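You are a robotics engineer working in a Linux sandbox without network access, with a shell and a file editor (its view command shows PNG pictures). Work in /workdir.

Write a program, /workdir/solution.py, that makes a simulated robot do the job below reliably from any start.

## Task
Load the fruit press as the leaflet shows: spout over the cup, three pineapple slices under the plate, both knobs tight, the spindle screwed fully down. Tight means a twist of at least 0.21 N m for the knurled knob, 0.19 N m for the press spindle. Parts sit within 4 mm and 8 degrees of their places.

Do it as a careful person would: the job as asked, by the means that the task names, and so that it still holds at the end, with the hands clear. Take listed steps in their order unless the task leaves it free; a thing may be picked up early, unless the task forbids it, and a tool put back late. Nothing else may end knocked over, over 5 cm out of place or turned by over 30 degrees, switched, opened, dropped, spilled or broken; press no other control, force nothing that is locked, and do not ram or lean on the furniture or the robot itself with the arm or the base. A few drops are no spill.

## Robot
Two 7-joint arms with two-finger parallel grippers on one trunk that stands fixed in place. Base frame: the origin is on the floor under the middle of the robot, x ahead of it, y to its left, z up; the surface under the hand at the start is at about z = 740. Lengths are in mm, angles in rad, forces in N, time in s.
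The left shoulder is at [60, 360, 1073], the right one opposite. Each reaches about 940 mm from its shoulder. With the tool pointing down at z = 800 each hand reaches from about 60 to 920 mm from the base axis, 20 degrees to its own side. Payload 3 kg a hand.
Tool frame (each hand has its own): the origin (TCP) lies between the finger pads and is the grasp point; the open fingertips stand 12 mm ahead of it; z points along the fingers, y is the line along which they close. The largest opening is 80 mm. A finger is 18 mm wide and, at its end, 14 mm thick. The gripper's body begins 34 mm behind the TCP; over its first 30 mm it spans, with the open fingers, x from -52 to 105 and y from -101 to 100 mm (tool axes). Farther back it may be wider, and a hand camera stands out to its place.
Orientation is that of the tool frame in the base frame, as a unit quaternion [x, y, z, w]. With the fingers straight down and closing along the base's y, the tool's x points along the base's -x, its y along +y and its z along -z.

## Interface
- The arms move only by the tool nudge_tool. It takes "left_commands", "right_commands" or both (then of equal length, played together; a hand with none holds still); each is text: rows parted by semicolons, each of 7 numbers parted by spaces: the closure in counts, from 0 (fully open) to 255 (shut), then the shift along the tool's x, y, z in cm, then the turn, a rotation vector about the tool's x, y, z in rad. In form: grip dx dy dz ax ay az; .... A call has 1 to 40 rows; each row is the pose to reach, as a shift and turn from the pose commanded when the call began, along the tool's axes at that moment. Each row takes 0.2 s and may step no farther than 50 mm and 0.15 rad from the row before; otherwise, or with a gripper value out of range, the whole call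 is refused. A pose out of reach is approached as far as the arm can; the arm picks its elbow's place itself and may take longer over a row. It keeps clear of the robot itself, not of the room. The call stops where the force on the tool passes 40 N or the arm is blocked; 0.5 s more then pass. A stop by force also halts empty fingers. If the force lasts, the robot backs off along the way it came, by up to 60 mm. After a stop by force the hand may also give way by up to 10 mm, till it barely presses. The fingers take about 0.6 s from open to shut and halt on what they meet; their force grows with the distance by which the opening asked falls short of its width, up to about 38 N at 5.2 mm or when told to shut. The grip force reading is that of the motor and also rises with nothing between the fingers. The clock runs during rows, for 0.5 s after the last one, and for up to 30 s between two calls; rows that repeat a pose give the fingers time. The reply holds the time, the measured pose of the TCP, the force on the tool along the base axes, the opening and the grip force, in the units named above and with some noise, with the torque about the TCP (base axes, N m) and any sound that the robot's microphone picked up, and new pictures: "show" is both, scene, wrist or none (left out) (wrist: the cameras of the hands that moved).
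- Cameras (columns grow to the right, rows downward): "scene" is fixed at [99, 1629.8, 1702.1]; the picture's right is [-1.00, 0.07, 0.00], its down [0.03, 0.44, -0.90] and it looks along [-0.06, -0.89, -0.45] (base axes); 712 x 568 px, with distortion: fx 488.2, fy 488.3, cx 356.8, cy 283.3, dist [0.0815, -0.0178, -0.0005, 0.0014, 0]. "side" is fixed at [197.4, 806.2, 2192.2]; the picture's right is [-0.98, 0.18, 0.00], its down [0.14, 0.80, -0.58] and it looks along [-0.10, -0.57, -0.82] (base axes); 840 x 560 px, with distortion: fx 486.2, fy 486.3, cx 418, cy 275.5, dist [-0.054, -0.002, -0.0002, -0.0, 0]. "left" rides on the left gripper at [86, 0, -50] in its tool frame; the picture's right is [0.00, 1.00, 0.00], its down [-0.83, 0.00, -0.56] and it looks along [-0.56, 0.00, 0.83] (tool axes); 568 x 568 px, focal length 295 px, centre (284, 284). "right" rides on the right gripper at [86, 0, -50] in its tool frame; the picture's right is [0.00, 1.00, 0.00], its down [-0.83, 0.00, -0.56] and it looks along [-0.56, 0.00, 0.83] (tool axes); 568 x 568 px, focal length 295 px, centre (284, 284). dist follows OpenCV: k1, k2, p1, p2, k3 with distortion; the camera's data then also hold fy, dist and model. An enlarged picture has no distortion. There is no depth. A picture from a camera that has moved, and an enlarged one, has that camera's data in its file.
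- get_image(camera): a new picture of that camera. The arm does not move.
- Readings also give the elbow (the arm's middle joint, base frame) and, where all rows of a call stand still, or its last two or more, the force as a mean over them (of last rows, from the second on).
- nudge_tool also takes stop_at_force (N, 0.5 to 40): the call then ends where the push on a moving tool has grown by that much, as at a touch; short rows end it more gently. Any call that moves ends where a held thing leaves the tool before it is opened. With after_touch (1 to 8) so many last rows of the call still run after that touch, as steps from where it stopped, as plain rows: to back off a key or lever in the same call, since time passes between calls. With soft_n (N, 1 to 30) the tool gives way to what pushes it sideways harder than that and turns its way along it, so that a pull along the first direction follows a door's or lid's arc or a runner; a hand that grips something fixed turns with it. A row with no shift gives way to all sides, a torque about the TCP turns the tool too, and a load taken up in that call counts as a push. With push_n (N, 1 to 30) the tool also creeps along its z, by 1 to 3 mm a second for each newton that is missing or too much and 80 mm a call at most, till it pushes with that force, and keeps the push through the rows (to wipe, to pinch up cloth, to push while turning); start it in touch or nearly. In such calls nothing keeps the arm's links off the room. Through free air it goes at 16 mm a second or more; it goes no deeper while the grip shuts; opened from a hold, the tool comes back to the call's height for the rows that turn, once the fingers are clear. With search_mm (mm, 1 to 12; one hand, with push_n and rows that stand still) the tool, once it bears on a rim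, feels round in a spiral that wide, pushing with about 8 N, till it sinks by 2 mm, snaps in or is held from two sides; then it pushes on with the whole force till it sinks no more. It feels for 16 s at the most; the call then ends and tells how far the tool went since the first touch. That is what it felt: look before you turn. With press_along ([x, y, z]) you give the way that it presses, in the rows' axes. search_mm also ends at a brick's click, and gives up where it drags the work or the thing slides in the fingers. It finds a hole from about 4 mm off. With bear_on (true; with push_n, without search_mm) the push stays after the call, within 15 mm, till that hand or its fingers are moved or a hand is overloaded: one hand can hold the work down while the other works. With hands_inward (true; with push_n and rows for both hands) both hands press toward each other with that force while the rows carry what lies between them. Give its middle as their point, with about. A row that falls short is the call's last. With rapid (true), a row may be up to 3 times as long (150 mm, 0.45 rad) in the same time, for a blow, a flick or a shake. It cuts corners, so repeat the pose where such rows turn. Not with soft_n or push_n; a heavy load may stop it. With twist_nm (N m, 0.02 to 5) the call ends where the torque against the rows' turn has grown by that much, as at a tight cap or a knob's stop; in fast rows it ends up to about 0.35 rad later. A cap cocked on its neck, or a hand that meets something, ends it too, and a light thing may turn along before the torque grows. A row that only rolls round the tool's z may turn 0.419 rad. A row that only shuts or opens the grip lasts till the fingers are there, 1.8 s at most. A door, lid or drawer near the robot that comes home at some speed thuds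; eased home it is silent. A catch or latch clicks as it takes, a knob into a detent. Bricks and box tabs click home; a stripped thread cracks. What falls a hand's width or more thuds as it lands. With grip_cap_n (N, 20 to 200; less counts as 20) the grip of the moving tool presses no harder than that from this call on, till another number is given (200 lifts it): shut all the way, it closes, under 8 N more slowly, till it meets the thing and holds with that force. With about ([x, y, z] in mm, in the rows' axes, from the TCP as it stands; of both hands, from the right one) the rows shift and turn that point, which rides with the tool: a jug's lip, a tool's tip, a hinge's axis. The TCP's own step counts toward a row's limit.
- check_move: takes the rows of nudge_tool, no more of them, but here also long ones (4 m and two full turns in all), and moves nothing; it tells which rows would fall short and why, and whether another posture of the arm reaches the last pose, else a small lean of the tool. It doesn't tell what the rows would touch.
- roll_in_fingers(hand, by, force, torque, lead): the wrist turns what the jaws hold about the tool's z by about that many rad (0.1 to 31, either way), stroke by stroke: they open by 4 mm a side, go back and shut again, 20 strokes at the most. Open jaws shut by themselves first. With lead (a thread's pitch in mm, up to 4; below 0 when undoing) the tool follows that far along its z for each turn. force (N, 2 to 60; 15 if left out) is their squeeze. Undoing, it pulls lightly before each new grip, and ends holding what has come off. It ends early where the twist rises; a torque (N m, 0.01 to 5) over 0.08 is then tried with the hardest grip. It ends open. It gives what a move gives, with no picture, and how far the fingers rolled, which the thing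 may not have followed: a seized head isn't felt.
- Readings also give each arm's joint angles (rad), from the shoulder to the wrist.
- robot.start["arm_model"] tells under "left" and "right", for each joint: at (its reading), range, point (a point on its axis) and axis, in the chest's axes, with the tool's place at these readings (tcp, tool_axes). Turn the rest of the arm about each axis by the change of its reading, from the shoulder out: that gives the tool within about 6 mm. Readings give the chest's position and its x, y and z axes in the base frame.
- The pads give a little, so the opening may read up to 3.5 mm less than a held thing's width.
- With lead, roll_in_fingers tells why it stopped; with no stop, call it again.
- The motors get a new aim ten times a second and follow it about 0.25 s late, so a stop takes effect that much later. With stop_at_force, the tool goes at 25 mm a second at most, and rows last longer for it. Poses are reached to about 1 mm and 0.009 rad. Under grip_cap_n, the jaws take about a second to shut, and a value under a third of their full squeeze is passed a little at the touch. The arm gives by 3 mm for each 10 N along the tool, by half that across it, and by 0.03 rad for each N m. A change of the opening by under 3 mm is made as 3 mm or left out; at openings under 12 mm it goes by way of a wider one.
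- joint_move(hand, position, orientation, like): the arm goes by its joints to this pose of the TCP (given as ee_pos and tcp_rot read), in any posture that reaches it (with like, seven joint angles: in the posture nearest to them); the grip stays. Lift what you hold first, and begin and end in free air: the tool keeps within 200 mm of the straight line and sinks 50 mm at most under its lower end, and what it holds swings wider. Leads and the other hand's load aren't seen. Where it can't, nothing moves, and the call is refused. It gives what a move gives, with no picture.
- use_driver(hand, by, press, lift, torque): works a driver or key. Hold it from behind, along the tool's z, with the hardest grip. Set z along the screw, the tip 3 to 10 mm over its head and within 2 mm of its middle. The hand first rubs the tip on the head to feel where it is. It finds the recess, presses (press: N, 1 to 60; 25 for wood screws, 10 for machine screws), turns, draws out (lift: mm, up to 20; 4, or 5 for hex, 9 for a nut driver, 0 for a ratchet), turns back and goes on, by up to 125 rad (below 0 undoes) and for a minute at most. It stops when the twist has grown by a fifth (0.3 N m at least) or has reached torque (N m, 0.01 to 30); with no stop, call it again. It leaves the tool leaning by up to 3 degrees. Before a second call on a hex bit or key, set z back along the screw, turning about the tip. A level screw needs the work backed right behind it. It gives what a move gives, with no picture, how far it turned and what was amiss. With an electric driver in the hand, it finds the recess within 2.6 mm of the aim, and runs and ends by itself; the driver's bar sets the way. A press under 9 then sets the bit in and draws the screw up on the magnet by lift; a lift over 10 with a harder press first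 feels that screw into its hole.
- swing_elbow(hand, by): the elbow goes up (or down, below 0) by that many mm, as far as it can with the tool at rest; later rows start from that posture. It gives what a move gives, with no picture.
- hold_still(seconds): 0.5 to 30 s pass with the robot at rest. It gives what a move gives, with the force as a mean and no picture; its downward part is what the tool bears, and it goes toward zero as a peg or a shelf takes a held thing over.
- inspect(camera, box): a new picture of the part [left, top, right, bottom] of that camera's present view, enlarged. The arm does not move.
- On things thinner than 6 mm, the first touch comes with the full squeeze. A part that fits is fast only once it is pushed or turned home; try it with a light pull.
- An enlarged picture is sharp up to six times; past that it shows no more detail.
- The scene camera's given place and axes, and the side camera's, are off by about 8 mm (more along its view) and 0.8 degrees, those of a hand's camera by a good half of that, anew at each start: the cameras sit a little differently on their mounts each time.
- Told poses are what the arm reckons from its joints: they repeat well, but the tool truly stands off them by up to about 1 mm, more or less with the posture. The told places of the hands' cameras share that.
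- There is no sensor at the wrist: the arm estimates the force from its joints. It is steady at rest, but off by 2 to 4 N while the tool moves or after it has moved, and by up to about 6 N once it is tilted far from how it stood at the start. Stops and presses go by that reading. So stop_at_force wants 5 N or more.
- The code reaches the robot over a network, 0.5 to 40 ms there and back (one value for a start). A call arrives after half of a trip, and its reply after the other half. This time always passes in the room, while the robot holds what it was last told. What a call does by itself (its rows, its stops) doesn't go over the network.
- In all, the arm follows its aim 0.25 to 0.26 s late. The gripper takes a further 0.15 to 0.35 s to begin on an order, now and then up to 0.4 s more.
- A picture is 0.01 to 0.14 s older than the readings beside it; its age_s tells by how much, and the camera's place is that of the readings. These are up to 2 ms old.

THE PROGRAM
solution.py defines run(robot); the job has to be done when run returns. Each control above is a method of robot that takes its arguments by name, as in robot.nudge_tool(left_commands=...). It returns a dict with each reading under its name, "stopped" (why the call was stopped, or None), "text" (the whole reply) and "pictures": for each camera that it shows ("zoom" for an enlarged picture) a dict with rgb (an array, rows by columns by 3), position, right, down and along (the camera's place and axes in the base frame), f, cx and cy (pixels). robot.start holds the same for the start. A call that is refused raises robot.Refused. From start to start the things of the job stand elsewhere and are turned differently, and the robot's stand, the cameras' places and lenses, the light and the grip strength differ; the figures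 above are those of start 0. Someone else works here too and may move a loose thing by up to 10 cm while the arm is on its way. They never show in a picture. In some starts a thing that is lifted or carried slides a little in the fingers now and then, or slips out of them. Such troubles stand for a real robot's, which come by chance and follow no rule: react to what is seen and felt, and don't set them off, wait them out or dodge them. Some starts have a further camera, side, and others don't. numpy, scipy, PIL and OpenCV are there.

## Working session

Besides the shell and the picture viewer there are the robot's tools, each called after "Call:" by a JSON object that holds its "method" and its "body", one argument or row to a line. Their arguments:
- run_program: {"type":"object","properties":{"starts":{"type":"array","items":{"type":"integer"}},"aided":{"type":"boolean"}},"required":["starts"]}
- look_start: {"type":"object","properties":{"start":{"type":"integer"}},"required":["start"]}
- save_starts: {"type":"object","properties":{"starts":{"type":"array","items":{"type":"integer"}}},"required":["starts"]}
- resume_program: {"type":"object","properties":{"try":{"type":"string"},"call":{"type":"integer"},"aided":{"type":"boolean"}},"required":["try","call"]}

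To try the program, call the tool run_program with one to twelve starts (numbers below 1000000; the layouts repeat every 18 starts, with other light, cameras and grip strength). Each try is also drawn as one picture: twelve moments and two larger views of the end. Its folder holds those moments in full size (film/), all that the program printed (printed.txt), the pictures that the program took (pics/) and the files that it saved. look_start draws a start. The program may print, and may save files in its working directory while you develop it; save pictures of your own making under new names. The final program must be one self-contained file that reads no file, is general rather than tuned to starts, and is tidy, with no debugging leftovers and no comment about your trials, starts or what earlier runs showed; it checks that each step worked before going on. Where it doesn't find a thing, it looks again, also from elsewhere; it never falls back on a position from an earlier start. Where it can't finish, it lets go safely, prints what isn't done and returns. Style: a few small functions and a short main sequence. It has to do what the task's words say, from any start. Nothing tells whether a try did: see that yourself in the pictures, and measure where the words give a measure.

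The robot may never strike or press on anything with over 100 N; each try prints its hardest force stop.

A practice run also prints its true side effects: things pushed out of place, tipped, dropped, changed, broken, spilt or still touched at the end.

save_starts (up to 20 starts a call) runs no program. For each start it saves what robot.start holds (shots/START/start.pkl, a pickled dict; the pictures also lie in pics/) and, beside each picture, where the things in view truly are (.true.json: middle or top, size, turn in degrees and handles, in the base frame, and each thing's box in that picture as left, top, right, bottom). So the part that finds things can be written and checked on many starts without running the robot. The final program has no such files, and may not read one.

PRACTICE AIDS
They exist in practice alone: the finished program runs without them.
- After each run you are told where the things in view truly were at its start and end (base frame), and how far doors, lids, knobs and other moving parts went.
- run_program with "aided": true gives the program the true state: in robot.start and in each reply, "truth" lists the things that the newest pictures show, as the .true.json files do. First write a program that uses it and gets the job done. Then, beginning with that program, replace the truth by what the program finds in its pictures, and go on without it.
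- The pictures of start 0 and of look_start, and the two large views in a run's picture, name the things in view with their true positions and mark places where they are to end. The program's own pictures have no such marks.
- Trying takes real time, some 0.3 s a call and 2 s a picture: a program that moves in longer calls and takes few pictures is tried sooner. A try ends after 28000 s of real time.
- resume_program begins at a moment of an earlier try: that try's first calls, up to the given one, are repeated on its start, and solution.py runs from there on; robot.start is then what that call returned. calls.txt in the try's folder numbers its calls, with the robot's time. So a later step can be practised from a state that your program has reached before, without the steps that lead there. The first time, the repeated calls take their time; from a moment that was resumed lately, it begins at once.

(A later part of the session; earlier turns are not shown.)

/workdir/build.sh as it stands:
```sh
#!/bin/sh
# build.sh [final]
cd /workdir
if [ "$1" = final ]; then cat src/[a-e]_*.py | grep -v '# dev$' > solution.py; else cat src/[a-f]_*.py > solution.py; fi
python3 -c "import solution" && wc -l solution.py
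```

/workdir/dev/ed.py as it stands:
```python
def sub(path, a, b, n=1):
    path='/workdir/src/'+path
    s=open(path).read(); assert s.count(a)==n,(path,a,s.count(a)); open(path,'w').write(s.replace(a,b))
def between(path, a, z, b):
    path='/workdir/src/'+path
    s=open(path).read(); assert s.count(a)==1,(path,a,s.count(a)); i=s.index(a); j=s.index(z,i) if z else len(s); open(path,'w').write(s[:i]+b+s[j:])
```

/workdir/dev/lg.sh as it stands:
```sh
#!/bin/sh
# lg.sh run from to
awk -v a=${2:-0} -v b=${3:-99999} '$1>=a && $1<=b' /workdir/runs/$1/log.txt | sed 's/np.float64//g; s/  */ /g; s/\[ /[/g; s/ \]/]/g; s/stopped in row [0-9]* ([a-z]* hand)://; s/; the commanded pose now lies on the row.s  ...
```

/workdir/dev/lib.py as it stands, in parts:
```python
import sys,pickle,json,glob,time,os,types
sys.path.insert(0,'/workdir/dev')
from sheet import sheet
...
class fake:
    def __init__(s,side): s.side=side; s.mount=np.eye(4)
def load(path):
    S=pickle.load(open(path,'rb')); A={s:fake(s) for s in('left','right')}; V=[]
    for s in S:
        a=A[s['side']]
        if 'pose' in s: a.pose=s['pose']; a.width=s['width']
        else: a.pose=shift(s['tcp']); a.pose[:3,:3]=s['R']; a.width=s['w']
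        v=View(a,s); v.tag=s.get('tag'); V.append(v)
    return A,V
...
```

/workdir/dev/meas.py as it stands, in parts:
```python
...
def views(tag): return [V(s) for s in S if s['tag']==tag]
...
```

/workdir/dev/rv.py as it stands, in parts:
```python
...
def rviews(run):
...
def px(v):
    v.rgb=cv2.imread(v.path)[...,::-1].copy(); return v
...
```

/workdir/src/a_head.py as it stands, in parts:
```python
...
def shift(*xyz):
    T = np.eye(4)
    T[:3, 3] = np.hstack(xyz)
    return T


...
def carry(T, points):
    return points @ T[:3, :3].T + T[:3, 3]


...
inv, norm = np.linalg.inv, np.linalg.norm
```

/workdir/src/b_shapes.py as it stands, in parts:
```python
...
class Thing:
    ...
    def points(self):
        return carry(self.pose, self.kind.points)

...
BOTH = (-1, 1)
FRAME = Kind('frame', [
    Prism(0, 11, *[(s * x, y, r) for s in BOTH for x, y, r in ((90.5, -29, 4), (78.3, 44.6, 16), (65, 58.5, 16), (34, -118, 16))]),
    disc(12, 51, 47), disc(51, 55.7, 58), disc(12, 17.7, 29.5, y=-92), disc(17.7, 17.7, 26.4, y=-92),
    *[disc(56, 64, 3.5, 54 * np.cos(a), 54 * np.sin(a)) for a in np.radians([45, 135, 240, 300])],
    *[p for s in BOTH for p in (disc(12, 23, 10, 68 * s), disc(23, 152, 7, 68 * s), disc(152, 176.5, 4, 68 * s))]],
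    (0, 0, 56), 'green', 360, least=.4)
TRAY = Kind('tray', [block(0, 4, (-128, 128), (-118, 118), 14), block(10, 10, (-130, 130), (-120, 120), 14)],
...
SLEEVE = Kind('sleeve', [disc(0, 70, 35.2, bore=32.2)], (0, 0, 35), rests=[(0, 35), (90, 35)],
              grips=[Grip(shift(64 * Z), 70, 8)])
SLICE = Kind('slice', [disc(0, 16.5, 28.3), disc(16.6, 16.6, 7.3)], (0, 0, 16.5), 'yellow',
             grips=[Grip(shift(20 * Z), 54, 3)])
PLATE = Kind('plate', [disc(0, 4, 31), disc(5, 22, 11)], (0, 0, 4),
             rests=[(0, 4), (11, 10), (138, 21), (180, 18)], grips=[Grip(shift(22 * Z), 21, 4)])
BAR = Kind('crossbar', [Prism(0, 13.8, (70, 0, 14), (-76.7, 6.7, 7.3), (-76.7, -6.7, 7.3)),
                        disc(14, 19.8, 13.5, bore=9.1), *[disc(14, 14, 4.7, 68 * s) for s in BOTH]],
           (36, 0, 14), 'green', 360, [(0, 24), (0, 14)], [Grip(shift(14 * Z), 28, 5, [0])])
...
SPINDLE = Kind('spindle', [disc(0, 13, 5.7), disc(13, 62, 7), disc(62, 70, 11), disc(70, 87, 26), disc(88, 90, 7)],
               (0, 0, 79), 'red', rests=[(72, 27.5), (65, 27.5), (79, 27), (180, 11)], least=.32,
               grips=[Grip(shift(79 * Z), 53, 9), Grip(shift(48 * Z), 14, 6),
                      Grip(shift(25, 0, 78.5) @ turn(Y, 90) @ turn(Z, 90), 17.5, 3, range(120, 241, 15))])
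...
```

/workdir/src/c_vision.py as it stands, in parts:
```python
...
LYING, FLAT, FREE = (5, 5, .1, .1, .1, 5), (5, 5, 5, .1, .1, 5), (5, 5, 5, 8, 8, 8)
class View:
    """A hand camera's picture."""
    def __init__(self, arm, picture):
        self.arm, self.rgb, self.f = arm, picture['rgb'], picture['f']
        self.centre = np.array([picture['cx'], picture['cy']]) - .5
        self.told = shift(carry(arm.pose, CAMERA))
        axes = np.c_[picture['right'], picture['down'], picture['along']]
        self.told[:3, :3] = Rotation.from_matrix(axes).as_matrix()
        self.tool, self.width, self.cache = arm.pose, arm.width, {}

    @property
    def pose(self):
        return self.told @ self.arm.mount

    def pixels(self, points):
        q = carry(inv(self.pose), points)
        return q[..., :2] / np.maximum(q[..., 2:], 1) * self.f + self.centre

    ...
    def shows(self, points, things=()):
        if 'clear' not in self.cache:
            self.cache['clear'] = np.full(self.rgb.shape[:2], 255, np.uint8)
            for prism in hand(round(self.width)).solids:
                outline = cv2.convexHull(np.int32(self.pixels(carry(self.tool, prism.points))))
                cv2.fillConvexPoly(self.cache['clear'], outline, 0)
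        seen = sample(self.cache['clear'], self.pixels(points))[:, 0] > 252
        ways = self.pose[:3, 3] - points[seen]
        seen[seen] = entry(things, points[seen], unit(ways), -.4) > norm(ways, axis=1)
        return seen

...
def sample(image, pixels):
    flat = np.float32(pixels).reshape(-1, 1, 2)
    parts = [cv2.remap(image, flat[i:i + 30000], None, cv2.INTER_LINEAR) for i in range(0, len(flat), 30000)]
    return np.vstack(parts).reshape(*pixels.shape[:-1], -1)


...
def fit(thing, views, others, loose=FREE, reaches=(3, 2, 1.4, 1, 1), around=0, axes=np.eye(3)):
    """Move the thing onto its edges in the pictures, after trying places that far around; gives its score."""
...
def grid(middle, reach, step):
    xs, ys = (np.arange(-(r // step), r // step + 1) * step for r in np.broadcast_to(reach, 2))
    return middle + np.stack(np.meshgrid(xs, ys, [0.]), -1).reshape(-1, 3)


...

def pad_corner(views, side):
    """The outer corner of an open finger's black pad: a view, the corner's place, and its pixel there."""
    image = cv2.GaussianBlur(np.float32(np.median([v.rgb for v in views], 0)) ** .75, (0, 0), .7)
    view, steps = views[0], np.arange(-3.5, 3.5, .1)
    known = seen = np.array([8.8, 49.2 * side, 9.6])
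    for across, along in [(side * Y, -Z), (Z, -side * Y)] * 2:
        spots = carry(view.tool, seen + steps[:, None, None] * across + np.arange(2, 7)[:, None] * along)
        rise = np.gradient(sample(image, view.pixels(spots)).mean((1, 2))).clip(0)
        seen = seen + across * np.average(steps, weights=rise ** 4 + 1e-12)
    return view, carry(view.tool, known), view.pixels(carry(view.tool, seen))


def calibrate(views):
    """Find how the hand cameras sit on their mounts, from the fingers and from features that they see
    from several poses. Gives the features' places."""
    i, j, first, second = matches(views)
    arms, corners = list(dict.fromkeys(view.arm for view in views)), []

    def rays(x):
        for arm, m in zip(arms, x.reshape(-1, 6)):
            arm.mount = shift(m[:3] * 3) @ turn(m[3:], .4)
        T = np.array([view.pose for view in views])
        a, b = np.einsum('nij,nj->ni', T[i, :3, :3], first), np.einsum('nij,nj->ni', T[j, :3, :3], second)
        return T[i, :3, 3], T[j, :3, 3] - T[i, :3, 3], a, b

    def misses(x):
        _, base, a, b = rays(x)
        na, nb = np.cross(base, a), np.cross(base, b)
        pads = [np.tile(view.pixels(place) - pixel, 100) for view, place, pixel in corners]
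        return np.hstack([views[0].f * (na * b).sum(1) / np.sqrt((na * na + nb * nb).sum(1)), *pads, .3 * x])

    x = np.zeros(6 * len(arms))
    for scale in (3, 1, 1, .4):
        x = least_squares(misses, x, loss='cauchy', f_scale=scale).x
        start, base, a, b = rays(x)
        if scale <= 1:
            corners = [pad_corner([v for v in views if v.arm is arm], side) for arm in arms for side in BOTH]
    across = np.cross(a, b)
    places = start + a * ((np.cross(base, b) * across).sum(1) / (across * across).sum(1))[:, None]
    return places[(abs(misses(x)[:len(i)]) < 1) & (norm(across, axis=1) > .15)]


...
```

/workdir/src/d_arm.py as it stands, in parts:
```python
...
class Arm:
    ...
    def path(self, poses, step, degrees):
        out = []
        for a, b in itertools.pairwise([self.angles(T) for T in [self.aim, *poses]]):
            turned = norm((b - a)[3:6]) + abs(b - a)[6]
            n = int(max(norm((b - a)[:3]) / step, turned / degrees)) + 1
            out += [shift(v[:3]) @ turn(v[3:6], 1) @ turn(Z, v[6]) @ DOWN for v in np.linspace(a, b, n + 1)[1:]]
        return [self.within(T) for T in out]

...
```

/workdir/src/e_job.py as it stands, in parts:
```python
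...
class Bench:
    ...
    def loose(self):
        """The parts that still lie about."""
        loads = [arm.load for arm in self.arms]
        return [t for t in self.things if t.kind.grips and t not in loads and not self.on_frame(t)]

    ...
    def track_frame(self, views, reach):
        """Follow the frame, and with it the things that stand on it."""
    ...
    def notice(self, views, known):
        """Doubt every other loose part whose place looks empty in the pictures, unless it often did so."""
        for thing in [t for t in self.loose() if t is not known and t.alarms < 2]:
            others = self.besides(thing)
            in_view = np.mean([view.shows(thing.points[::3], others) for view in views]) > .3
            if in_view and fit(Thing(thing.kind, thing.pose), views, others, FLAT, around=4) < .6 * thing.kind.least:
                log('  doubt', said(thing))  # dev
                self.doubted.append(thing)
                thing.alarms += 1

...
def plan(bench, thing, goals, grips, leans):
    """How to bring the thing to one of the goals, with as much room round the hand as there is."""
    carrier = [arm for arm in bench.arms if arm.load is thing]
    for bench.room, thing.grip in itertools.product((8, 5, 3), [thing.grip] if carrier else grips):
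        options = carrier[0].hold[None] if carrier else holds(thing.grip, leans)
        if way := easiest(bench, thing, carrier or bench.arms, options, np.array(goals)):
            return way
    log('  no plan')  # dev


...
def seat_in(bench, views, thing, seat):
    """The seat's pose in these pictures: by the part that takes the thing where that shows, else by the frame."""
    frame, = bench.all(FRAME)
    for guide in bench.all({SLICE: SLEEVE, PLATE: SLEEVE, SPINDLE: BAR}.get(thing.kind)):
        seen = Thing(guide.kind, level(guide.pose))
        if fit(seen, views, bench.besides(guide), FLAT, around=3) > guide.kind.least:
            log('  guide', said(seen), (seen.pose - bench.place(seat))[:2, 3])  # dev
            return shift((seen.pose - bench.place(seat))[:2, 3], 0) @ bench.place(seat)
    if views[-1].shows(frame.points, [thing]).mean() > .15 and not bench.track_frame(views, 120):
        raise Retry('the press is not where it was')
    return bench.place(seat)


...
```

View /workdir/pics/o.png

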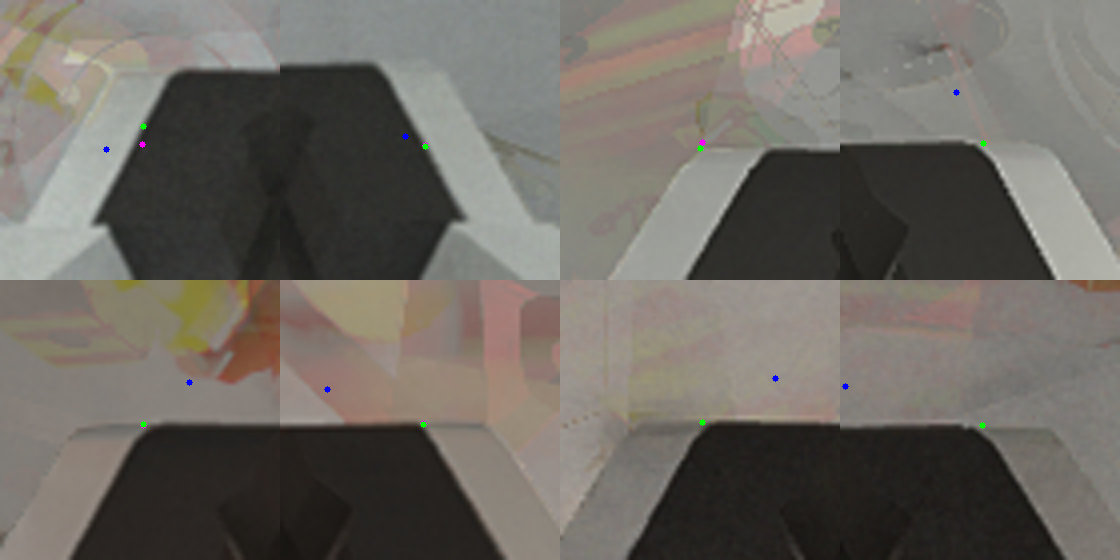

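```bash
cd /workdir/dev && cat > /tmp/e3.py <<'EOF'
import sys; sys.path.insert(0,'/workdir/dev')
from ed import *
C='c_vision.py'; E='e_job.py'
between(C, "def pad_corner(views, side):", "def calibrate(", '''def pad_corner(views, side):
    """The outer corner of an open finger's black pad: a view, the corner's place, and its pixel there."""
    image = cv2.GaussianBlur(np.float32(np.median([v.rgb for v in views], 0)) ** .75, (0, 0), .7)
    view, known, steps = views[0], np.array([8.8, 49.2 * side, 9.6]), np.arange(-3.5, 3.5, .1)
    edges = [(side * Y, -Z), (Z, -side * Y)]

    def light(places, along):
        spots = carry(view.tool, places[:, None] + np.arange(2, 7)[:, None] * along)
        return sample(image, view.pixels(spots)).mean((1, 2)) + 1

    places = known + np.roll(grid(np.zeros(3), 16, .5), 1, axis=1)
    contrasts = [light(places + across, along) / light(places - across, along) for across, along in edges]
    seen = places[np.min(contrasts, 0).argmax()]
    for across, along in edges * 2:
        rise = np.gradient(light(seen + steps[:, None] * across, along)).clip(0)
        seen = seen + across * np.average(steps, weights=rise ** 4 + 1e-12)
    return view, carry(view.tool, known), view.pixels(carry(view.tool, seen))


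''')
sub(C, "    arms, corners = list(dict.fromkeys(view.arm for view in views)), []\n",
"""    arms = list(dict.fromkeys(view.arm for view in views))
    corners = [pad_corner([v for v in views if v.arm is arm], side) for arm in arms for side in BOTH]
""")
sub(C, """    for scale in (3, 1, 1, .4):
        x = least_squares(misses, x, loss='cauchy', f_scale=scale).x
        start, base, a, b = rays(x)
        if scale <= 1:
            corners = [pad_corner([v for v in views if v.arm is arm], side) for arm in arms for side in BOTH]
""", """    for scale in (10, 3, 1, .4):
        x = least_squares(misses, x, loss='cauchy', f_scale=scale).x
    start, base, a, b = rays(x)
""")
sub(C, """        self.tool, self.width, self.cache = arm.pose, arm.width, {}
""", """        self.tool, self.width, self.cache = arm.pose, arm.width, {}
        self.held = {arm.load: Thing(arm.load.kind, arm.load.pose)} if arm.load else {}
""")
sub(C, """        ways = self.pose[:3, 3] - points[seen]
""", """        things, ways = [self.held.get(t, t) for t in things], self.pose[:3, 3] - points[seen]
""")
EOF
python3 /tmp/e3.py; sed -i 's/v.n=d\[.n.\]; v.d=d;/v.held={}; &/' rv.py; sed -i 's/s.mount=np.eye(4)$/s.mount=np.eye(4); s.load=None/' lib.py
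cat > /tmp/t9.py <<'EOF'
import sys; sys.path.insert(0,'/workdir/dev')
from rb import *
for run in sorted(glob.glob('/workdir/runs/0[12][7901]_start*')):
    r=os.path.basename(run)
    if r[:3] not in('017','019','020','021'): continue
    A=rviews(r); M={v.d['side']:v.d['mount'] for v in A}; V=[px(v) for v in A if not v.d['things']]; F={s:fake(s) for s in M}
    for v in V: v.arm=F[v.d['side']]
    pts=calibrate(V)
    res=[norm(v.pixels(p)-x) for s in F for side in BOTH for v,p,x in [pad_corner([v for v in V if v.arm is F[s]],side)]]
    print(r[1:3],r[9:],len(pts),'z %.1f'%np.median(pts[abs(pts[:,2]-740)<8,2]),*[(F[s].mount-M[s])[:3,3] for s in F],'res %.1f'%max(res),flush=True)
EOF
time OMP_NUM_THREADS=1 python3 /tmp/t9.py
```

```text
17 0 1118 z 745.6 [0. 0. 0.] [-0. -0. -0.] res 0.3
17 1 935 z 744.3 [ 0. -0.  0.] [ 0. -0. -0.] res 0.2
17 14 762 z 744.6 [ 0.1 -0.   0. ] [0.1 0.  0. ] res 0.2
17 4 1221 z 744.8 [-0.1  0.  -0. ] [-0. -0.  0.] res 0.1
17 7 969 z 744.2 [ 0.1 -0.  -0. ] [-0.  0.  0.] res 0.1
19 10 893 z 744.4 [-0.  0.  0.] [0.1 0.  0. ] res 0.1
19 11 955 z 745.0 [ 0. -0. -0.] [ 0.  0. -0.] res 0.1
19 15 1220 z 745.8 [ 0. -0. -0.] [-0. -0.  0.] res 0.1
19 17 785 z 743.8 [ 0.1 -0.  -0. ] [-0.   0.   0.1] res 0.3
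19 2 1217 z 745.6 [ 0. -0. -0.] [ 0. -0.  0.] res 0.1
19 3 1249 z 744.4 [-0.1  0.  -0. ] [-0.1 -0.  -0.1] res 0.3
19 5 1056 z 745.0 [ 0. -0. -0.] [-0.1 -0.  -0. ] res 0.2
19 6 997 z 745.9 [ 0. -0.  0.] [-0. -0. -0.] res 0.2
20 12 1042 z 745.5 [0.1 0.  0. ] [0.1 0.  0. ] res 0.2
20 13 1247 z 744.5 [-0.  0.  0.] [-0.  0.  0.] res 0.2
20 16 900 z 744.8 [-0.  0.  0.] [0.  0.  0.1] res 0.2
20 24 707 z 745.2 [-0.  0. -0.] [-0. -0. -0.] res 0.1
20 28 842 z 743.4 [0. 0. 0.] [0. 0. 0.] res 0.2
20 29 1053 z 745.5 [-0. -0. -0.] [-0.   0.   0.1] res 0.2
20 8 892 z 744.4 [-0.  0. -0.] [-0. -0. -0.] res 0.2
20 9 1579 z 744.7 [ 0. -0. -0.] [0.1 0.  0.1] res 0.2
21 16 911 z 745.5 [-0.  0.  0.] [0.  0.  0.1] res 0.1
21 20 1048 z 743.8 [ 0. -0. -0.] [ 0. -0. -0.] res 0.1
21 25 899 z 744.7 [ 0.8  5.3 -6.2] [-2.2 -2.1 -3.3] res 0.3
21 31 980 z 745.0 [ 0. -0. -0.] [ 0.1  0.  -0. ] res 0.3
21 35 1071 z 744.3 [-0. -0. -0.] [-0.  0.  0.] res 0.2
21 42 1126 z 744.5 [-0. -0. -0.] [-0.  -0.  -0.1] res 0.2
21 46 989 z 744.2 [0. 0. 0.] [ 0. -0. -0.] res 0.2
21 47 1085 z 746.1 [ 0.1 -0.   0. ] [0. 0. 0.] res 0.2
real	1m13.530s
user	1m40.994s
sys	0m3.637s
```

```bash
cd /workdir/dev && cat > /tmp/t10.py <<'EOF'
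import sys; sys.path.insert(0,'/workdir/dev')
from rb import *
import collections
S=collections.defaultdict(list)
for run in sorted(glob.glob('/workdir/runs/02[01]_start*')):
  run=os.path.basename(run)
  if run=='021_start25': continue
  V=rviews(run); seen=set()
  for a,b in zip(V,V[1:]):
    if a.load and b.load and a.load.kind is b.load.kind and abs(a.tool[2,3]-b.tool[2,3])<4 and 55<norm((a.tool-b.tool)[:3,3])<72:
      k=b.load.kind; W=[px(a),px(b)]; a.held={b.load:a.load}; th=b.things; fr,=[x for x in th if x.kind is FRAME]
      c=Thing(FRAME,fr.pose); oth=[x for x in th if x is not fr]; s=fit(c,W,oth,around=5)
      vis=b.shows(fr.points,[b.load]).mean()
      g=[x for x in th if x.kind is {SLICE:SLEEVE,PLATE:SLEEVE,SPINDLE:BAR}.get(k)]
      sg=fit(Thing(g[0].kind,g[0].pose),W,[x for x in th if x is not g[0]],FLAT,around=3) if g else 0
      w=fit(Thing(FRAME,shift(25,20,0)@fr.pose),W,oth,around=5)
      wg=fit(Thing(g[0].kind,shift(12,10,0)@g[0].pose),W,[x for x in th if x is not g[0]],FLAT,around=3) if g else 0
      S[k.name].append((s,vis,sg,w,wg))
      for v in W: v.rgb=None; v.cache={}
np.set_printoptions(precision=2)
for k,r in S.items():
    r=np.array(r); print(k,len(r),'frame',np.sort(r[:,0])[:6],'vis',r[r[:,0].argsort(),1][:4],'guide min %.2f'%r[:,2].min(),'wrong max %.2f %.2f'%(r[:,3].max(),r[:,4].max()))
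EOF
time OMP_NUM_THREADS=1 python3 /tmp/t10.py; cd ..; grep -h "doubt\|RETRY" runs/021_start{16,47,31,20,46,35}/log.txt | cut -c1-140; grep -h doubt runs/021_start{25,42}/log.txt | cut -c1-140
```

```text
cup 15 frame [0.63 0.65 0.65 0.68 0.68 0.69] vis [0.6  0.65 0.61 0.64] guide min 0.00 wrong max 0.14 0.00
pan 14 frame [0.62 0.65 0.66 0.66 0.66 0.66] vis [0.98 0.95 0.98 0.98] guide min 0.00 wrong max 0.16 0.00
sleeve 14 frame [0.54 0.56 0.57 0.58 0.59 0.59] vis [0.59 0.62 0.61 0.6 ] guide min 0.00 wrong max 0.11 0.00
slice 42 frame [0.58 0.6  0.62 0.62 0.63 0.63] vis [0.83 1.   0.87 0.87] guide min 0.62 wrong max 0.13 0.18
plate 14 frame [0.56 0.64 0.65 0.65 0.65 0.66] vis [0.93 0.92 0.91 0.95] guide min 0.62 wrong max 0.16 0.15
crossbar 23 frame [0.41 0.41 0.42 0.43 0.43 0.43] vis [0.22 0.23 0.21 0.2 ] guide min 0.00 wrong max 0.18 0.00
knob 26 frame [0.51 0.54 0.55 0.59 0.6  0.6 ] vis [0.63 0.79 0.85 0.64] guide min 0.00 wrong max 0.19 0.00
spindle 20 frame [0.1  0.11 0.11 0.12 0.17 0.29] vis [0.06 0.07 0.08 0.07] guide min 0.70 wrong max 0.24 0.17
 109  188 RETRY pan stopped in row 6 (left hand): the held thing left the tool; the commanded pose is now the measured one
 147  235 RETRY pan the fingers missed it
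 617 1225 RETRY spindle stopped in row 5 (right hand): the held thing left the tool; the commanded pose is now the measured one
 250  372   doubt crossbar 0.85 [ 699.8 -391.4  770.8] t0.0 [err [-0.1 -0.4 -3.3] t0]
 250  372 RETRY slice something near it has been moved
 302  412   doubt knob 0.84 [ 587.6 -501.6  750.6] t0.0 [err [-0.4  0.4 -1.9] t0]
 302  412 RETRY slice something near it has been moved
 398  527   doubt plate 0.86 [ 606.8 -352.2  751.8] t0.0 [err [-0.2 -0.2 -2.2] t0]
 464  909 RETRY knob stopped in row 6 (right hand): the held thing left the tool; the commanded pose is now the measured one
 190  307 RETRY slice the fingers missed it
 190  296 RETRY slice the fingers missed it
  67  113   doubt sleeve 0.77 [769.4 435.1 774. ] t0.0 [err [ 17.4 -92.9  -1. ] t0]
  73  119   doubt sleeve 0.77 [769.4 435.1 774. ] t0.0 [err [ 17.4 -92.9  -1. ] t0]
real	1m28.081s
user	1m26.969s
sys	0m0.832s
```

```bash
cd /workdir && for a in "021_start46 176 215" "021_start35 176 215"; do W=175 dev/lg.sh $a; echo; done; W=175 dev/lg.sh 021_start16 86 185; cat runs/0{19,20,21}_start*/log.txt | grep -A3 "sight slice" | grep grip | awk '{printf "%s ", $4}'
```

```text
 179 286 track slice 0.90 [589.9 78.1 760.2] t0.8 [err [-1.2 1. 0.] t0] moved [-0.3 0.2 2.] scores [0.9]
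 179 286 seat slice [-194.1 -85.9 -60.1] 0.0
 182 291 plan right cost 0.5 room 8 w 54 pick [589.9 78.1 763.8 0. 0. 0. 86.2] put [697.3 -104.9 883.4 0. 0. 0. 66.5] 2
 186 298 sight slice 0.86 [590.4 76.7 760.5] t0.0 [err [-0.6 -0.3 0.3] t0] moved [0.5 -1.4 0.3]
 190 307 grip 0.0
 190 307 RETRY slice the fingers missed it
 199 316 track slice 0.87 [667.9 105.2 760.5] t0.8 [err [-0.1 -0.6 0.3] t0] moved [77.5 28.6 -0.1] scores [0.03, 0.87]
 206 328 track slice 0.89 [667.8 107.2 760.1] t0.7 [err [-0.1 1.1 -0.1] t0] moved [-0.1 2. -0.3] scores [0.89]
 206 328 seat slice [-214.2 -5.1 -60.2] 0.0
 212 334 track slice 0.90 [583.3 169. 760.3] t0.3 [err [-0.8 1. 0.1] t0] moved [-0.3 0.3 1.8] scores [0.9]

 180 278 track slice 0.86 [664.5 30.3 759.6] t2.4 [err [-0.7 -0.4 -0.6] t0] moved [-0.1 0.2 1.9] scores [0.86]
 180 278 seat slice [-167.2 -78. -60.9] 0.0
 182 278 plan right cost 1.1 room 8 w 54 pick [664.5 30.3 763.1 8.9 -4.6 0. 62.3] put [731.3 -141.5 885.1 8.3 -5.6 0. 56.2] 2
 186 284 sight slice 0.86 [664.8 30.5 760.5] t0.0 [err [-0.2 -0.5 0.3] t0] moved [0.3 0.2 0.8]
 190 296 grip 0.0
 190 296 RETRY slice the fingers missed it
 201 314 track slice 0.88 [732.8 80.9 759.8] t1.5 [err [0.8 -0.3 -0.4] t0] moved [68.1 50.4 -0.7] scores [0.08, 0.88]
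 207 322 track slice 0.86 [732.4 80.9 760.1] t2.0 [err [0.2 -0.4 -0.1] t0] moved [-0.4 -0. 0.4] scores [0.86]
 207 322 seat slice [-222.2 -13.7 -60.4] 0.0
 213 328 track slice 0.86 [646.3 116.3 759.4] t0.8 [err [-0.7 0.4 -0.8] t0] moved [0.1 0.3 1.9] scores [0.86]

 87 151 track frame 0.69 [752.8 -55.4 796.2] t0.2 [err [0. -0.9 -0.6] t0] moved [-0.2 -0.9 0.5] scores [0.69]
 87 151 track cup 1.00 [661.2 -51.2 772.1] t0.0 [err [0.2 -0.2 0.3] t0] moved [0.2 -0.2 0.2] scores [0.9, 1.0]
 87 151 seat cup [0. 0.3 0.] 0.0
 87 151 INSTALL pan
 95 165 track pan 0.78 [761.9 157.5 754.8] t0.3 [err [-0.2 0.5 -0.2] t0] moved [0.1 0.3 2.3] scores [0.78]
 95 165 seat pan [-213.1 -0.8 -52.4] 2.7
 96 170 unwind left [0.719, -0.955, -0.82, 2.599, -0.658, 1.358, 0.323]
 97 172 unwound [-0.145, -0.634, -0.105, 2.644, -0.066, 1.126, -0.197]
 99 172 plan left cost 3.8 room 5 w 21 pick [697.9 157.4 760.1 0. -20. 0. 0.1] put [688.8 -52.4 813.1 -0.9 -20. 0. -2.7] 3
 103 177 sight pan 0.71 [761.4 157.5 755.1] t0.0 [err [-0.7 0.5 0.1] t0] moved [-0.5 -0. 0.3]
 107 186 grip 20.7
 109 188 stop left  the held thing left the tool; the commanded pose is now the measured one [697.6 157.7 801.] of [697.4 157.4 800.] w 0.0
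 109 188 RETRY pan  the held thing left the tool; the commanded pose is now the measured one
 119 200 track pan 0.76 [759.1 157.2 754.9] t1.3 [err [0. 0.1 -0.3] t0] moved [-2.4 -0.7 -41.1] scores [0.26, 0.76]
 125 206 track pan 0.78 [759. 157.4 755.3] t0.0 [err [-0.1 0.4 0.3] t0] moved [-0.1 0.2 0.5] scores [0.78]
 125 206 seat pan [-212.8 -3.7 -51.9] 2.5
 131 214 track slice 0.89 [637.8 129.2 760.2] t0.8 [err [-0.2 0.3 -0.] t0] moved [-0.2 0.3 2.5] scores [0.89]
 137 220 track sleeve 0.86 [745.7 277.4 778.2] t1.0 [err [0.7 -0.6 -0.8] t0] moved [0.8 -0.7 1.3] scores [0.86]
 139 220 plan left cost 3.1 room 5 w 21 pick [695. 157.6 759.1 -0. -10. 0. -0.2] put [688.8 -52.4 811. -0.5 -10. 0. -2.7] 2
 143 227 sight pan 0.78 [759.1 157.3 754.6] t0.0 [err [0.1 0.4 -0.4] t0] moved [0.1 -0.1 -0.7]
 147 235 grip 0.0
 147 235 RETRY pan the fingers missed it
 156 245 track pan 0.79 [759.1 157.2 755.] t0.2 [err [0. 0.3 -0.1] t0] moved [-0. -0.1 0.4] scores [0.79]
 156 245 seat pan [-212.7 -3.6 -52.2] 2.4
 162 253 track slice 0.89 [637.8 129.4 760.4] t1.0 [err [-0.3 0.3 0.2] t0] moved [-0. 0.2 0.2] scores [0.89]
 168 259 track sleeve 0.83 [744.9 278.2 778.7] t0.3 [err [-0.1 0.2 -0.3] t0] moved [-0.8 0.8 0.5] scores [0.83]
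 170 259 plan left cost 3.8 room 5 w 21 pick [695.1 157.5 760.1 -0.1 -20. 0. -0.3] put [688.8 -52.4 813.1 -0.9 -20. 0. -2.7] 3
 174 263 sight pan 0.72 [759.2 157.3 754.5] t0.0 [err [0.1 0.4 -0.5] t0] moved [0.1 0.1 -0.4]
 178 273 grip 20.7
 184 279 hold same 0.53 best 0.53 moved [-0.4 -0. 0.1 -0.1 -0.1 0.] bias [-1.3 0.3 0.1] w 20.7 pan 0.79 [750.2 -86.7 944.] t0.1 [err [0.2 0. -1.] t0]
 184 279 track frame 0.65 [753.1 -54. 795.7] t0.1 [err [0.4 0.2 -1.] t0] moved [0.3 1.4 -0.5] scores [0.65]
53.5 54.1 53.5 54.0 54.0 0.0 53.6 53.6 53.4 54.1 53.5 53.8 53.5 54.0 53.6 53.6 53.3 54.0 53.8 54.1 54.1 53.5 54.5 53.8 54.1 53.4 53.8 53.8 53.9 53.4 53.9 53.9 53.8 53.8 53.5 53.8 53.5 53.6 53.8 53.6 54.0 53.6 54.0 53.6 53.4 53.9 54.0 54.0 54.0 53.6 53.9 54.2 53.8 53.8 53.9 53.8 53.8 53.5 0.0 53.9 54.2 54.2 53.9 53.7 54.1 0.0 53.0 54.1 53.7 53.4 53.4 53.0 
```

```bash
cd /workdir/dev && cat > /tmp/e4.py <<'EOF'
import sys; sys.path.insert(0,'/workdir/dev')
from ed import *
E='e_job.py'
sub('b_shapes.py', "(0, 0, 56), 'green', 360, least=.4)", "(0, 0, 56), 'green', 360, least=.33)")
sub(E, """        \"\"\"Doubt every other loose part whose place looks empty in the pictures, unless it often did so.\"\"\"
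        for thing in [t for t in self.loose() if t is not known and t.alarms < 2]:
""", """        \"\"\"Doubt every loose part near the known one whose place looks empty, unless it often did so.\"\"\"
        for thing in [t for t in self.loose() if 0 < norm(t.key - known.key) < 260 and t.alarms < 2]:
""")
sub(E, """    if views[-1].shows(frame.points, [thing]).mean() > .15 and not bench.track_frame(views, 120):
        raise""", """    in_view = views[-1].shows(frame.points, [thing]).mean() > .15
    if in_view and not bench.track_frame(views, 120) and frame.alarms < 2:
        frame.alarms += 1
        raise""")
EOF
python3 /tmp/e4.py; cd ..; ./build.sh
for s in 16 47 31 20 46 35; do n=$(grep "INSTALL spindle" runs/021_start$s/log.txt | awk '{print $1}'); echo == $s; W=150 dev/lg.sh 021_start$s $n | grep -v "roll\|stop\|track frame\|seat\|unw" | cut -c1-150 | head -14; done
```

```text
1333 solution.py
== 16
 598 1196 track spindle 0.42 [749.6 -357.1 777.9] t70.9 [err [-1.3 1.2 -0.2] t72] moved [0.2 0. 2.1] scores [0.41, 0.42]
 598 1196 INSTALL spindle
 604 1204 track spindle 0.45 [750.2 -357.2 777.7] t73.2 [err [-1.6 -1.5 0.9] t72] moved [0.6 -0.2 -0.2] scores [0.43, 0.45]
 606 1204 plan right cost 5.1 room 8 w 14 pick [775.9 -372.1 769.4 3.4 5.9 0. -30.] put [461.4 -102.5 761.6 -6.9 -4. 0. 120.] 17
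 610 1214 sight spindle 0.40 [750.2 -357.6 777.1] t73.2 [err [-1.3 -1.4 0.3] t72] moved [-0.1 -0.4 -0.6]
 614 1222 grip 12.9
 617 1225 RETRY spindle  the held thing left the tool; the commanded pose is now the measured one
 627 1238 track spindle 0.32 [725.2 -365.4 762.9] t178.6 [err [0.4 6.3 -3.1] t162] moved [9.6 -27.5 -68.5] scores [0.07, 0.32]
 633 1244 track spindle 0.44 [724.5 -362.5 762.8] t179.4 [err [0.4 9.2 -3.2] t162] moved [8.9 -24.7 -68.6] scores [0.09, 0.44]
 639 1251 track spindle 0.36 [724. -364.2 762.8] t178.7 [err [-0.5 7.2 -3.2] t162] moved [-0.5 -1.7 -0.] scores [0.36, 0.36]
 643 1251 no plan
 647 1251 no plan
 653 1251 no plan
 655 1251 plan right cost 22.1 room 8 w 14 pick [723.6 -364.7 793.8 -39.4 -45.3 0. 137.5] put [460. -100. 782.8 -58. 15.5 0. 75.] 221
== 47
 648 1217 track spindle 0.46 [777.3 -497.8 768.3] t72.0 [err [4.9 -2.9 -4.2] t80] moved [0.1 -0.4 3.2] scores [0.43, 0.46]
 648 1217 INSTALL spindle
 654 1224 track spindle 0.44 [778. -497.8 767.9] t72.0 [err [5.4 -2.9 -4.6] t80] moved [0.7 -0. -0.4] scores [0.44]
 656 1224 plan right cost 4.0 room 8 w 53 pick [778. -497.8 767.9 6.6 -12.7 0. 112.2] put [476.2 -128. 770.7 9.3 -10.9 0. 124.9] 2
 660 1230 sight spindle 0.53 [776.9 -496.3 766.5] t72.0 [err [3.8 -1.6 -6.] t80] moved [-1.1 1.5 -1.4]
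 664 1239 grip 53.7
 668 1245 hold same 0.42 best 0.58 moved [-6.7 0. 4.6 -0.2 1.4 -0.2] bias [-2.8 1. -5.9] w 53.7 spindle 0.44 [476.5 -128.1 802.1] t71.9 [err [4.4 -1.1
 678 1264 track spindle 0.48 [478.6 -125.9 769.] t70.0 [err [0.8 -1.9 0.4] t72] moved [2.5 1.5 -2.6] scores [0.27, 0.48]
 682 1273 plan right cost 8.5 room 8 w 53 pick [478.6 -125.9 769. 36.9 18.9 0. -41.4] put [753.5 -106. 970.3 26.2 -14.6 0. 60.9] 2
 686 1279 sight spindle 0.39 [478.1 -126.8 768.6] t70.1 [err [0. -2.9 0.] t72] moved [-0.5 -0.8 -0.4]
 690 1287 grip 53.6
 696 1296 hold same 0.11 best 0.55 moved [1.5 0. 4.6 -0.5 -1.4 0.] bias [1.5 -0.9 -0.7] w 53.2 spindle 0.48 [781.7 -121.5 1006.2] t0.1 [err [-1.4 -2.6
 696 1296 guide crossbar 0.75 [754.3 -140.6 905.6] t0.0 [err [-0.3 0.4 -0.5] t0] [0.2 1.4]
 700 1304 put short 2.5 off [-0.9 -2.]
== 31
 503 1079 track spindle 0.44 [750.2 -207.4 766.7] t79.0 [err [1.9 -0.2 -1.8] t80] moved [-1.3 0.5 -0.3] scores [0.35, 0.44]
 503 1079 INSTALL spindle
 509 1086 track spindle 0.44 [750.2 -207.6 766.9] t78.7 [err [2. -0.2 -1.8] t80] moved [0. -0.3 0.2] scores [0.44, 0.44]
 511 1086 plan right cost 3.1 room 8 w 53 pick [750.2 -207.6 766.9 -0.1 -1.3 0. -4.2] put [406.2 -92. 769.6 6.9 -4. 0. 60.] 2
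 515 1094 sight spindle 0.45 [749.9 -207.8 767.6] t78.6 [err [1.6 -0.5 -1.1] t80] moved [-0.3 -0.1 0.7]
 519 1102 grip 53.5
 523 1108 hold same 0.36 best 0.43 moved [0.1 -0.1 -0.1 -0.4 -0.1 0.6] bias [0. -0.2 0.4] w 53.5 spindle 0.44 [405.2 -92.9 798.6] t71.7 [err [1. 1.1 -
 533 1121 track spindle 0.48 [405.9 -92.7 766.5] t73.5 [err [0.4 2.1 -0.1] t72] moved [-1. -0.5 -2.7] scores [0.48]
 535 1121 plan right cost 7.3 room 8 w 53 pick [405.9 -92.7 766.5 -37.6 21.9 0. 59.8] put [638.1 -9.1 969.5 28. -10.8 0. 68.9] 2
 539 1127 sight spindle 0.49 [406.7 -93.5 765.6] t73.5 [err [0.9 1.5 -1.] t72] moved [0.8 -0.8 -0.9]
 543 1135 grip 54.1
 549 1143 hold same 0.49 best 0.47 moved [-2.1 -0. 4. -0. 0.5 0.] bias [-0.8 0.2 0.1] w 54.1 spindle 0.48 [668.1 -21.4 1006.] t0.2 [err [1.2 1.8 1.] t
 549 1143 guide crossbar 0.72 [635.5 -45.5 905.6] t0.0 [err [0.3 0.3 -0.5] t0] [1.2 -0.6]
 552 1149 put short 1.6 off [0.2 -0.1]
== 20
 545 1203 track spindle 0.45 [782.2 -386.7 767.9] t73.8 [err [3.5 2.1 -3.6] t80] moved [-0. 0.2 0.1] scores [0.45]
 545 1203 INSTALL spindle
 551 1209 track spindle 0.47 [782.3 -386.7 768.1] t73.6 [err [3.7 2.1 -3.5] t80] moved [0.1 0. 0.2] scores [0.47]
 553 1209 plan right cost 2.9 room 8 w 53 pick [782.3 -386.7 768.1 0.2 -6.4 0. 2.1] put [416.2 8. 770.3 6.9 -4. 0. 60.] 2
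 557 1215 sight spindle 0.36 [781.1 -387.2 768.5] t73.7 [err [2.5 1.3 -3.1] t80] moved [-1.2 -0.5 0.4]
 561 1223 grip 53.0
 565 1230 hold same 0.32 best 0.34 moved [0.3 0.1 -0. 0.2 1. -0.3] bias [-0.3 1. 2.7] w 53.0 spindle 0.47 [417.1 8.9 800.1] t72.1 [err [-0.1 2.9 -2.3]
 575 1242 track spindle 0.47 [411.6 4.4 767.5] t71.5 [err [0.9 1.7 -0.3] t72] moved [-5. -4.7 -2.6] scores [0.37, 0.47]
 577 1242 plan right cost 6.9 room 8 w 53 pick [411.6 4.4 767.5 -36.9 19. 0. 62.8] put [672.4 -113.8 969.9 28.7 -8.8 0. 72.9] 2
 581 1248 sight spindle 0.49 [411.6 4.8 767.8] t71.5 [err [1.1 2. 0.] t72] moved [-0. 0.4 0.3]
 585 1256 grip 53.9
 591 1264 hold same 0.59 best 0.58 moved [-0. -0.1 0.1 -0.1 0. -0.] bias [2.1 -2. -1.9] w 53.9 spindle 0.47 [703. -122.4 1007.] t0.2 [err [0.1 1.5 2.]
 591 1264 guide crossbar 0.71 [671.6 -148.6 906.4] t0.0 [err [0.1 0.3 0.3] t0] [0.7 1.1]
 594 1270 put short 0.9 off [0. 0.3]
== 46
 543 1127 track spindle 0.47 [810.1 -312.4 765.9] t71.7 [err [-0.1 2.3 -1.7] t72] moved [0.8 0.4 0.2] scores [0.47]
 543 1127 INSTALL spindle
 549 1132 track spindle 0.42 [810.7 -311.4 766.2] t72.0 [err [-0. 3.3 -1.3] t72] moved [0.6 1. 0.2] scores [0.42, 0.35]
 551 1132 plan right cost 6.8 room 8 w 17.5 pick [797.8 -317.9 787.8 17.2 -11.1 0. -4.6] put [411.8 -72. 791.4 10.3 -17.7 0. -31.6] 5
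 555 1141 sight spindle 0.47 [811.1 -312.5 766.8] t72.0 [err [1.2 2.1 -0.7] t72] moved [0.5 -1.1 0.7]
 559 1150 grip 18.7
 563 1156 hold same 0.39 best 0.46 moved [0. -0.2 0.5 0.9 1. -0.2] bias [-0.6 -0.2 2.3] w 18.7 spindle 0.42 [426.5 -71. 797.8] t72.1 [err [2.4 0.9 -0.
 574 1177 track spindle 0.57 [424.3 -72. 767.2] t71.0 [err [0.3 1.1 -0.8] t72] moved [-2.7 -0.5 -1.3] scores [0.57]
 577 1183 plan right cost 6.8 room 8 w 53 pick [424.3 -72. 767.2 -35.6 20.4 0. 60.1] put [696.8 -105.6 970.3 27.5 -11.9 0. 66.6] 2
 581 1190 sight spindle 0.44 [425.4 -71.4 767.7] t71.0 [err [1.2 1.8 -0.3] t72] moved [1. 0.6 0.5]
 585 1198 grip 53.4
 591 1206 hold same 0.41 best 0.42 moved [0.1 0.1 0. 0.1 0.1 -0.] bias [0.8 -0.8 -0.8] w 53.4 spindle 0.57 [725.9 -117.7 1005.7] t0.2 [err [0.8 0.3 1.
 591 1206 guide crossbar 0.77 [701.8 -140.4 905.9] t0.0 [err [-0.2 0.4 -0.2] t0] [1. 1.]
 594 1212 put short 0.7 off [0.3 -0.4]
== 35
 555 1192 track spindle 0.50 [778.6 -487.9 777.5] t63.7 [err [0.4 1.7 0.4] t65] moved [7.1 0.2 1.3] scores [0.33, 0.5]
 555 1192 INSTALL spindle
 561 1199 track spindle 0.50 [778.4 -488.5 777.8] t63.6 [err [0.3 1.1 0.7] t65] moved [-0.1 -0.7 0.3] scores [0.5]
 563 1199 plan right cost 2.9 room 8 w 53 pick [778.4 -488.5 777.8 -5.3 -12.6 0. 78.9] put [466.2 -52. 770.1 -17.5 -5. 0. 53.8] 2
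 567 1205 sight spindle 0.51 [778.1 -487.3 777.] t63.6 [err [-0. 2.4 -0.1] t65] moved [-0.3 1.3 -0.8]
 571 1214 grip 53.2
 575 1220 hold same 0.41 best 0.41 moved [-0. 0. 0.1 0. -0.1 -0.] bias [-1.1 1.6 1.5] w 53.2 spindle 0.50 [465.5 -52.2 800.] t71.9 [err [1.4 1.7 -0.5]
 585 1238 track spindle 0.53 [470.7 -59. 767.3] t72.4 [err [1.3 1.4 -0.] t72] moved [4.8 -6.4 -2.8] scores [0.28, 0.53]
 588 1244 plan right cost 7.1 room 8 w 53 pick [470.7 -59. 767.3 -34.8 24.1 0. 55.2] put [730.9 -141.7 970.5 24.9 -16.7 0. 56.3] 2
 592 1250 sight spindle 0.56 [470.4 -59.2 766.5] t72.3 [err [0.9 1.1 -0.8] t72] moved [-0.4 -0.3 -0.8]
 596 1258 grip 53.5
 602 1266 hold same 0.37 best 0.55 moved [2.6 -0. -3. 0.1 -1.6 0.] bias [0.3 0.2 -0.7] w 53.2 spindle 0.53 [757.5 -159.4 1006.7] t0.2 [err [0.4 0.8 1.
 602 1266 guide crossbar 0.75 [728.8 -177.1 905.7] t0.0 [err [0.3 -0.2 -0.4] t0] [0.3 0.5]
 606 1274 put short 2.5 off [-0.1 -0.1]
```

```bash
cd /workdir && awk '$1>=613 && $1<=619' runs/021_start16/trace.txt | sed 's/  */ /g' | cut -c1-170; W=170 dev/lg.sh 021_start16 655 900 | grep -v "roll\|track frame\|unw" | head -40; grep -c . runs/021_start16/texts.txt; grep -B22 "heard" runs/021_start*/texts.txt | grep "time:\|heard" | cut -c1-100
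```

```text
613 right [ 776. -373.2 768.9 3.2 5.9 0. -30. ] [0.017, 0.988, -0.063, 1.316, 0.133, 0.948, 0.421] 30.6 [-0.3, 1.3, 1.4] miss 0.7
614 right [ 775.9 -373.2 769. 3.2 5.9 0. -30. ] [0.017, 0.988, -0.063, 1.316, 0.133, 0.948, 0.421] 12.9 [-0.2, 1.3, 1.4] miss 0.6
616 right [ 776.5 -372.8 808.5 3.2 5.8 0. -30. ] [0.021, 0.911, -0.068, 1.342, 0.127, 0.995, 0.424] 12.9 [-0.8, 0.0, -2.4] miss 0.7
617 right [ 744.6 -345.5 823.8 2.4 5. 0. -14.8] [0.031, 0.771, -0.023, 1.559, 0.077, 0.897, 0.223] 0.0 [-0.1, 0.0, -0.2] miss 374.9
618 right [ 744.8 -345.6 824. 2.5 4.9 0. -15.1] [0.031, 0.773, -0.023, 1.557, 0.077, 0.899, 0.225] 0.0 [-0.4, -0.9, -0.3] miss 0.3
619 right [ 744.8 -345.6 824. 2.5 4.9 0. -15.1] [0.031, 0.773, -0.023, 1.557, 0.077, 0.899, 0.225] 6.1 [-0.3, -0.7, -0.2] miss 0.2
 655 1251 plan right cost 22.1 room 8 w 14 pick [723.6 -364.7 793.8 -39.4 -45.3 0. 137.5] put [460. -100. 782.8 -58. 15.5 0. 75.] 221
 659 1274 sight spindle 0.36 [725.7 -363.2 762.8] t178.7 [err [1.2 8.2 -3.2] t162] moved [1.6 1. 0.]
 663 1284 grip 12.7
 667 1290 hold same 0.26 best 0.43 moved [-7.6 -0.1 3.6 -0.2 -0.2 -0.1] bias [-1.1 0.4 -0.3] w 12.7 spindle 0.36 [460.3 -100.6 780.3] t179.7 [err [3.1 8.5 -3.7] t158]
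 677 1308 track spindle 0.68 [464.6 -85.9 748.5] t179.8 [err [-0.5 0.1 -2.5] t180] moved [3.6 14.7 -2.4] scores [0.12, 0.68]
 677 1308 seat spindle [45.8 -283.8 -221.8] 179.8
 774 1317 no plan
 858 1317 no plan
 886 1317 plan right cost 19.4 room 5 w 14 pick [464.5 -85.9 779.5 38.3 58.4 0. -33.2] put [461.5 -97.4 762.3 34.2 -2.7 0. 58.8] 77
 890 1356 sight spindle 0.58 [465. -85.8 750.5] t179.8 [err [-0.1 0.3 -0.5] t180] moved [0.4 0.1 2.]
 894 1365 grip 12.7
 898 1372 hold same 0.52 best 0.52 moved [-1. 0. 0.4 0. -0.2 0.] bias [-2.9 2.1 0.3] w 12.7 spindle 0.68 [476.7 -71.3 798.] t79.0 [err [0.7 0.9 0.5] t79]
270
```

```bash
cd /workdir/dev && cat > /tmp/e5.py <<'EOF'
import sys; sys.path.insert(0,'/workdir/dev')
from ed import *
E='e_job.py'
sub(E, """    for bench.room, thing.grip in itertools.product((8, 5, 3), [thing.grip] if carrier else grips):
""", """    choices = itertools.product([thing.grip] if carrier else grips, (8, 5, 3))
    for thing.grip, bench.room in sorted(choices, key=lambda choice: choice[1] < 5):
""")
EOF
python3 /tmp/e5.py; cd ..; ./build.sh; cp solution.py dev/sol_022.py; df -h /workdir | tail -1
```

```text
1334 solution.py
/dev/vda        252G  4.7G   77G   6% /
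```

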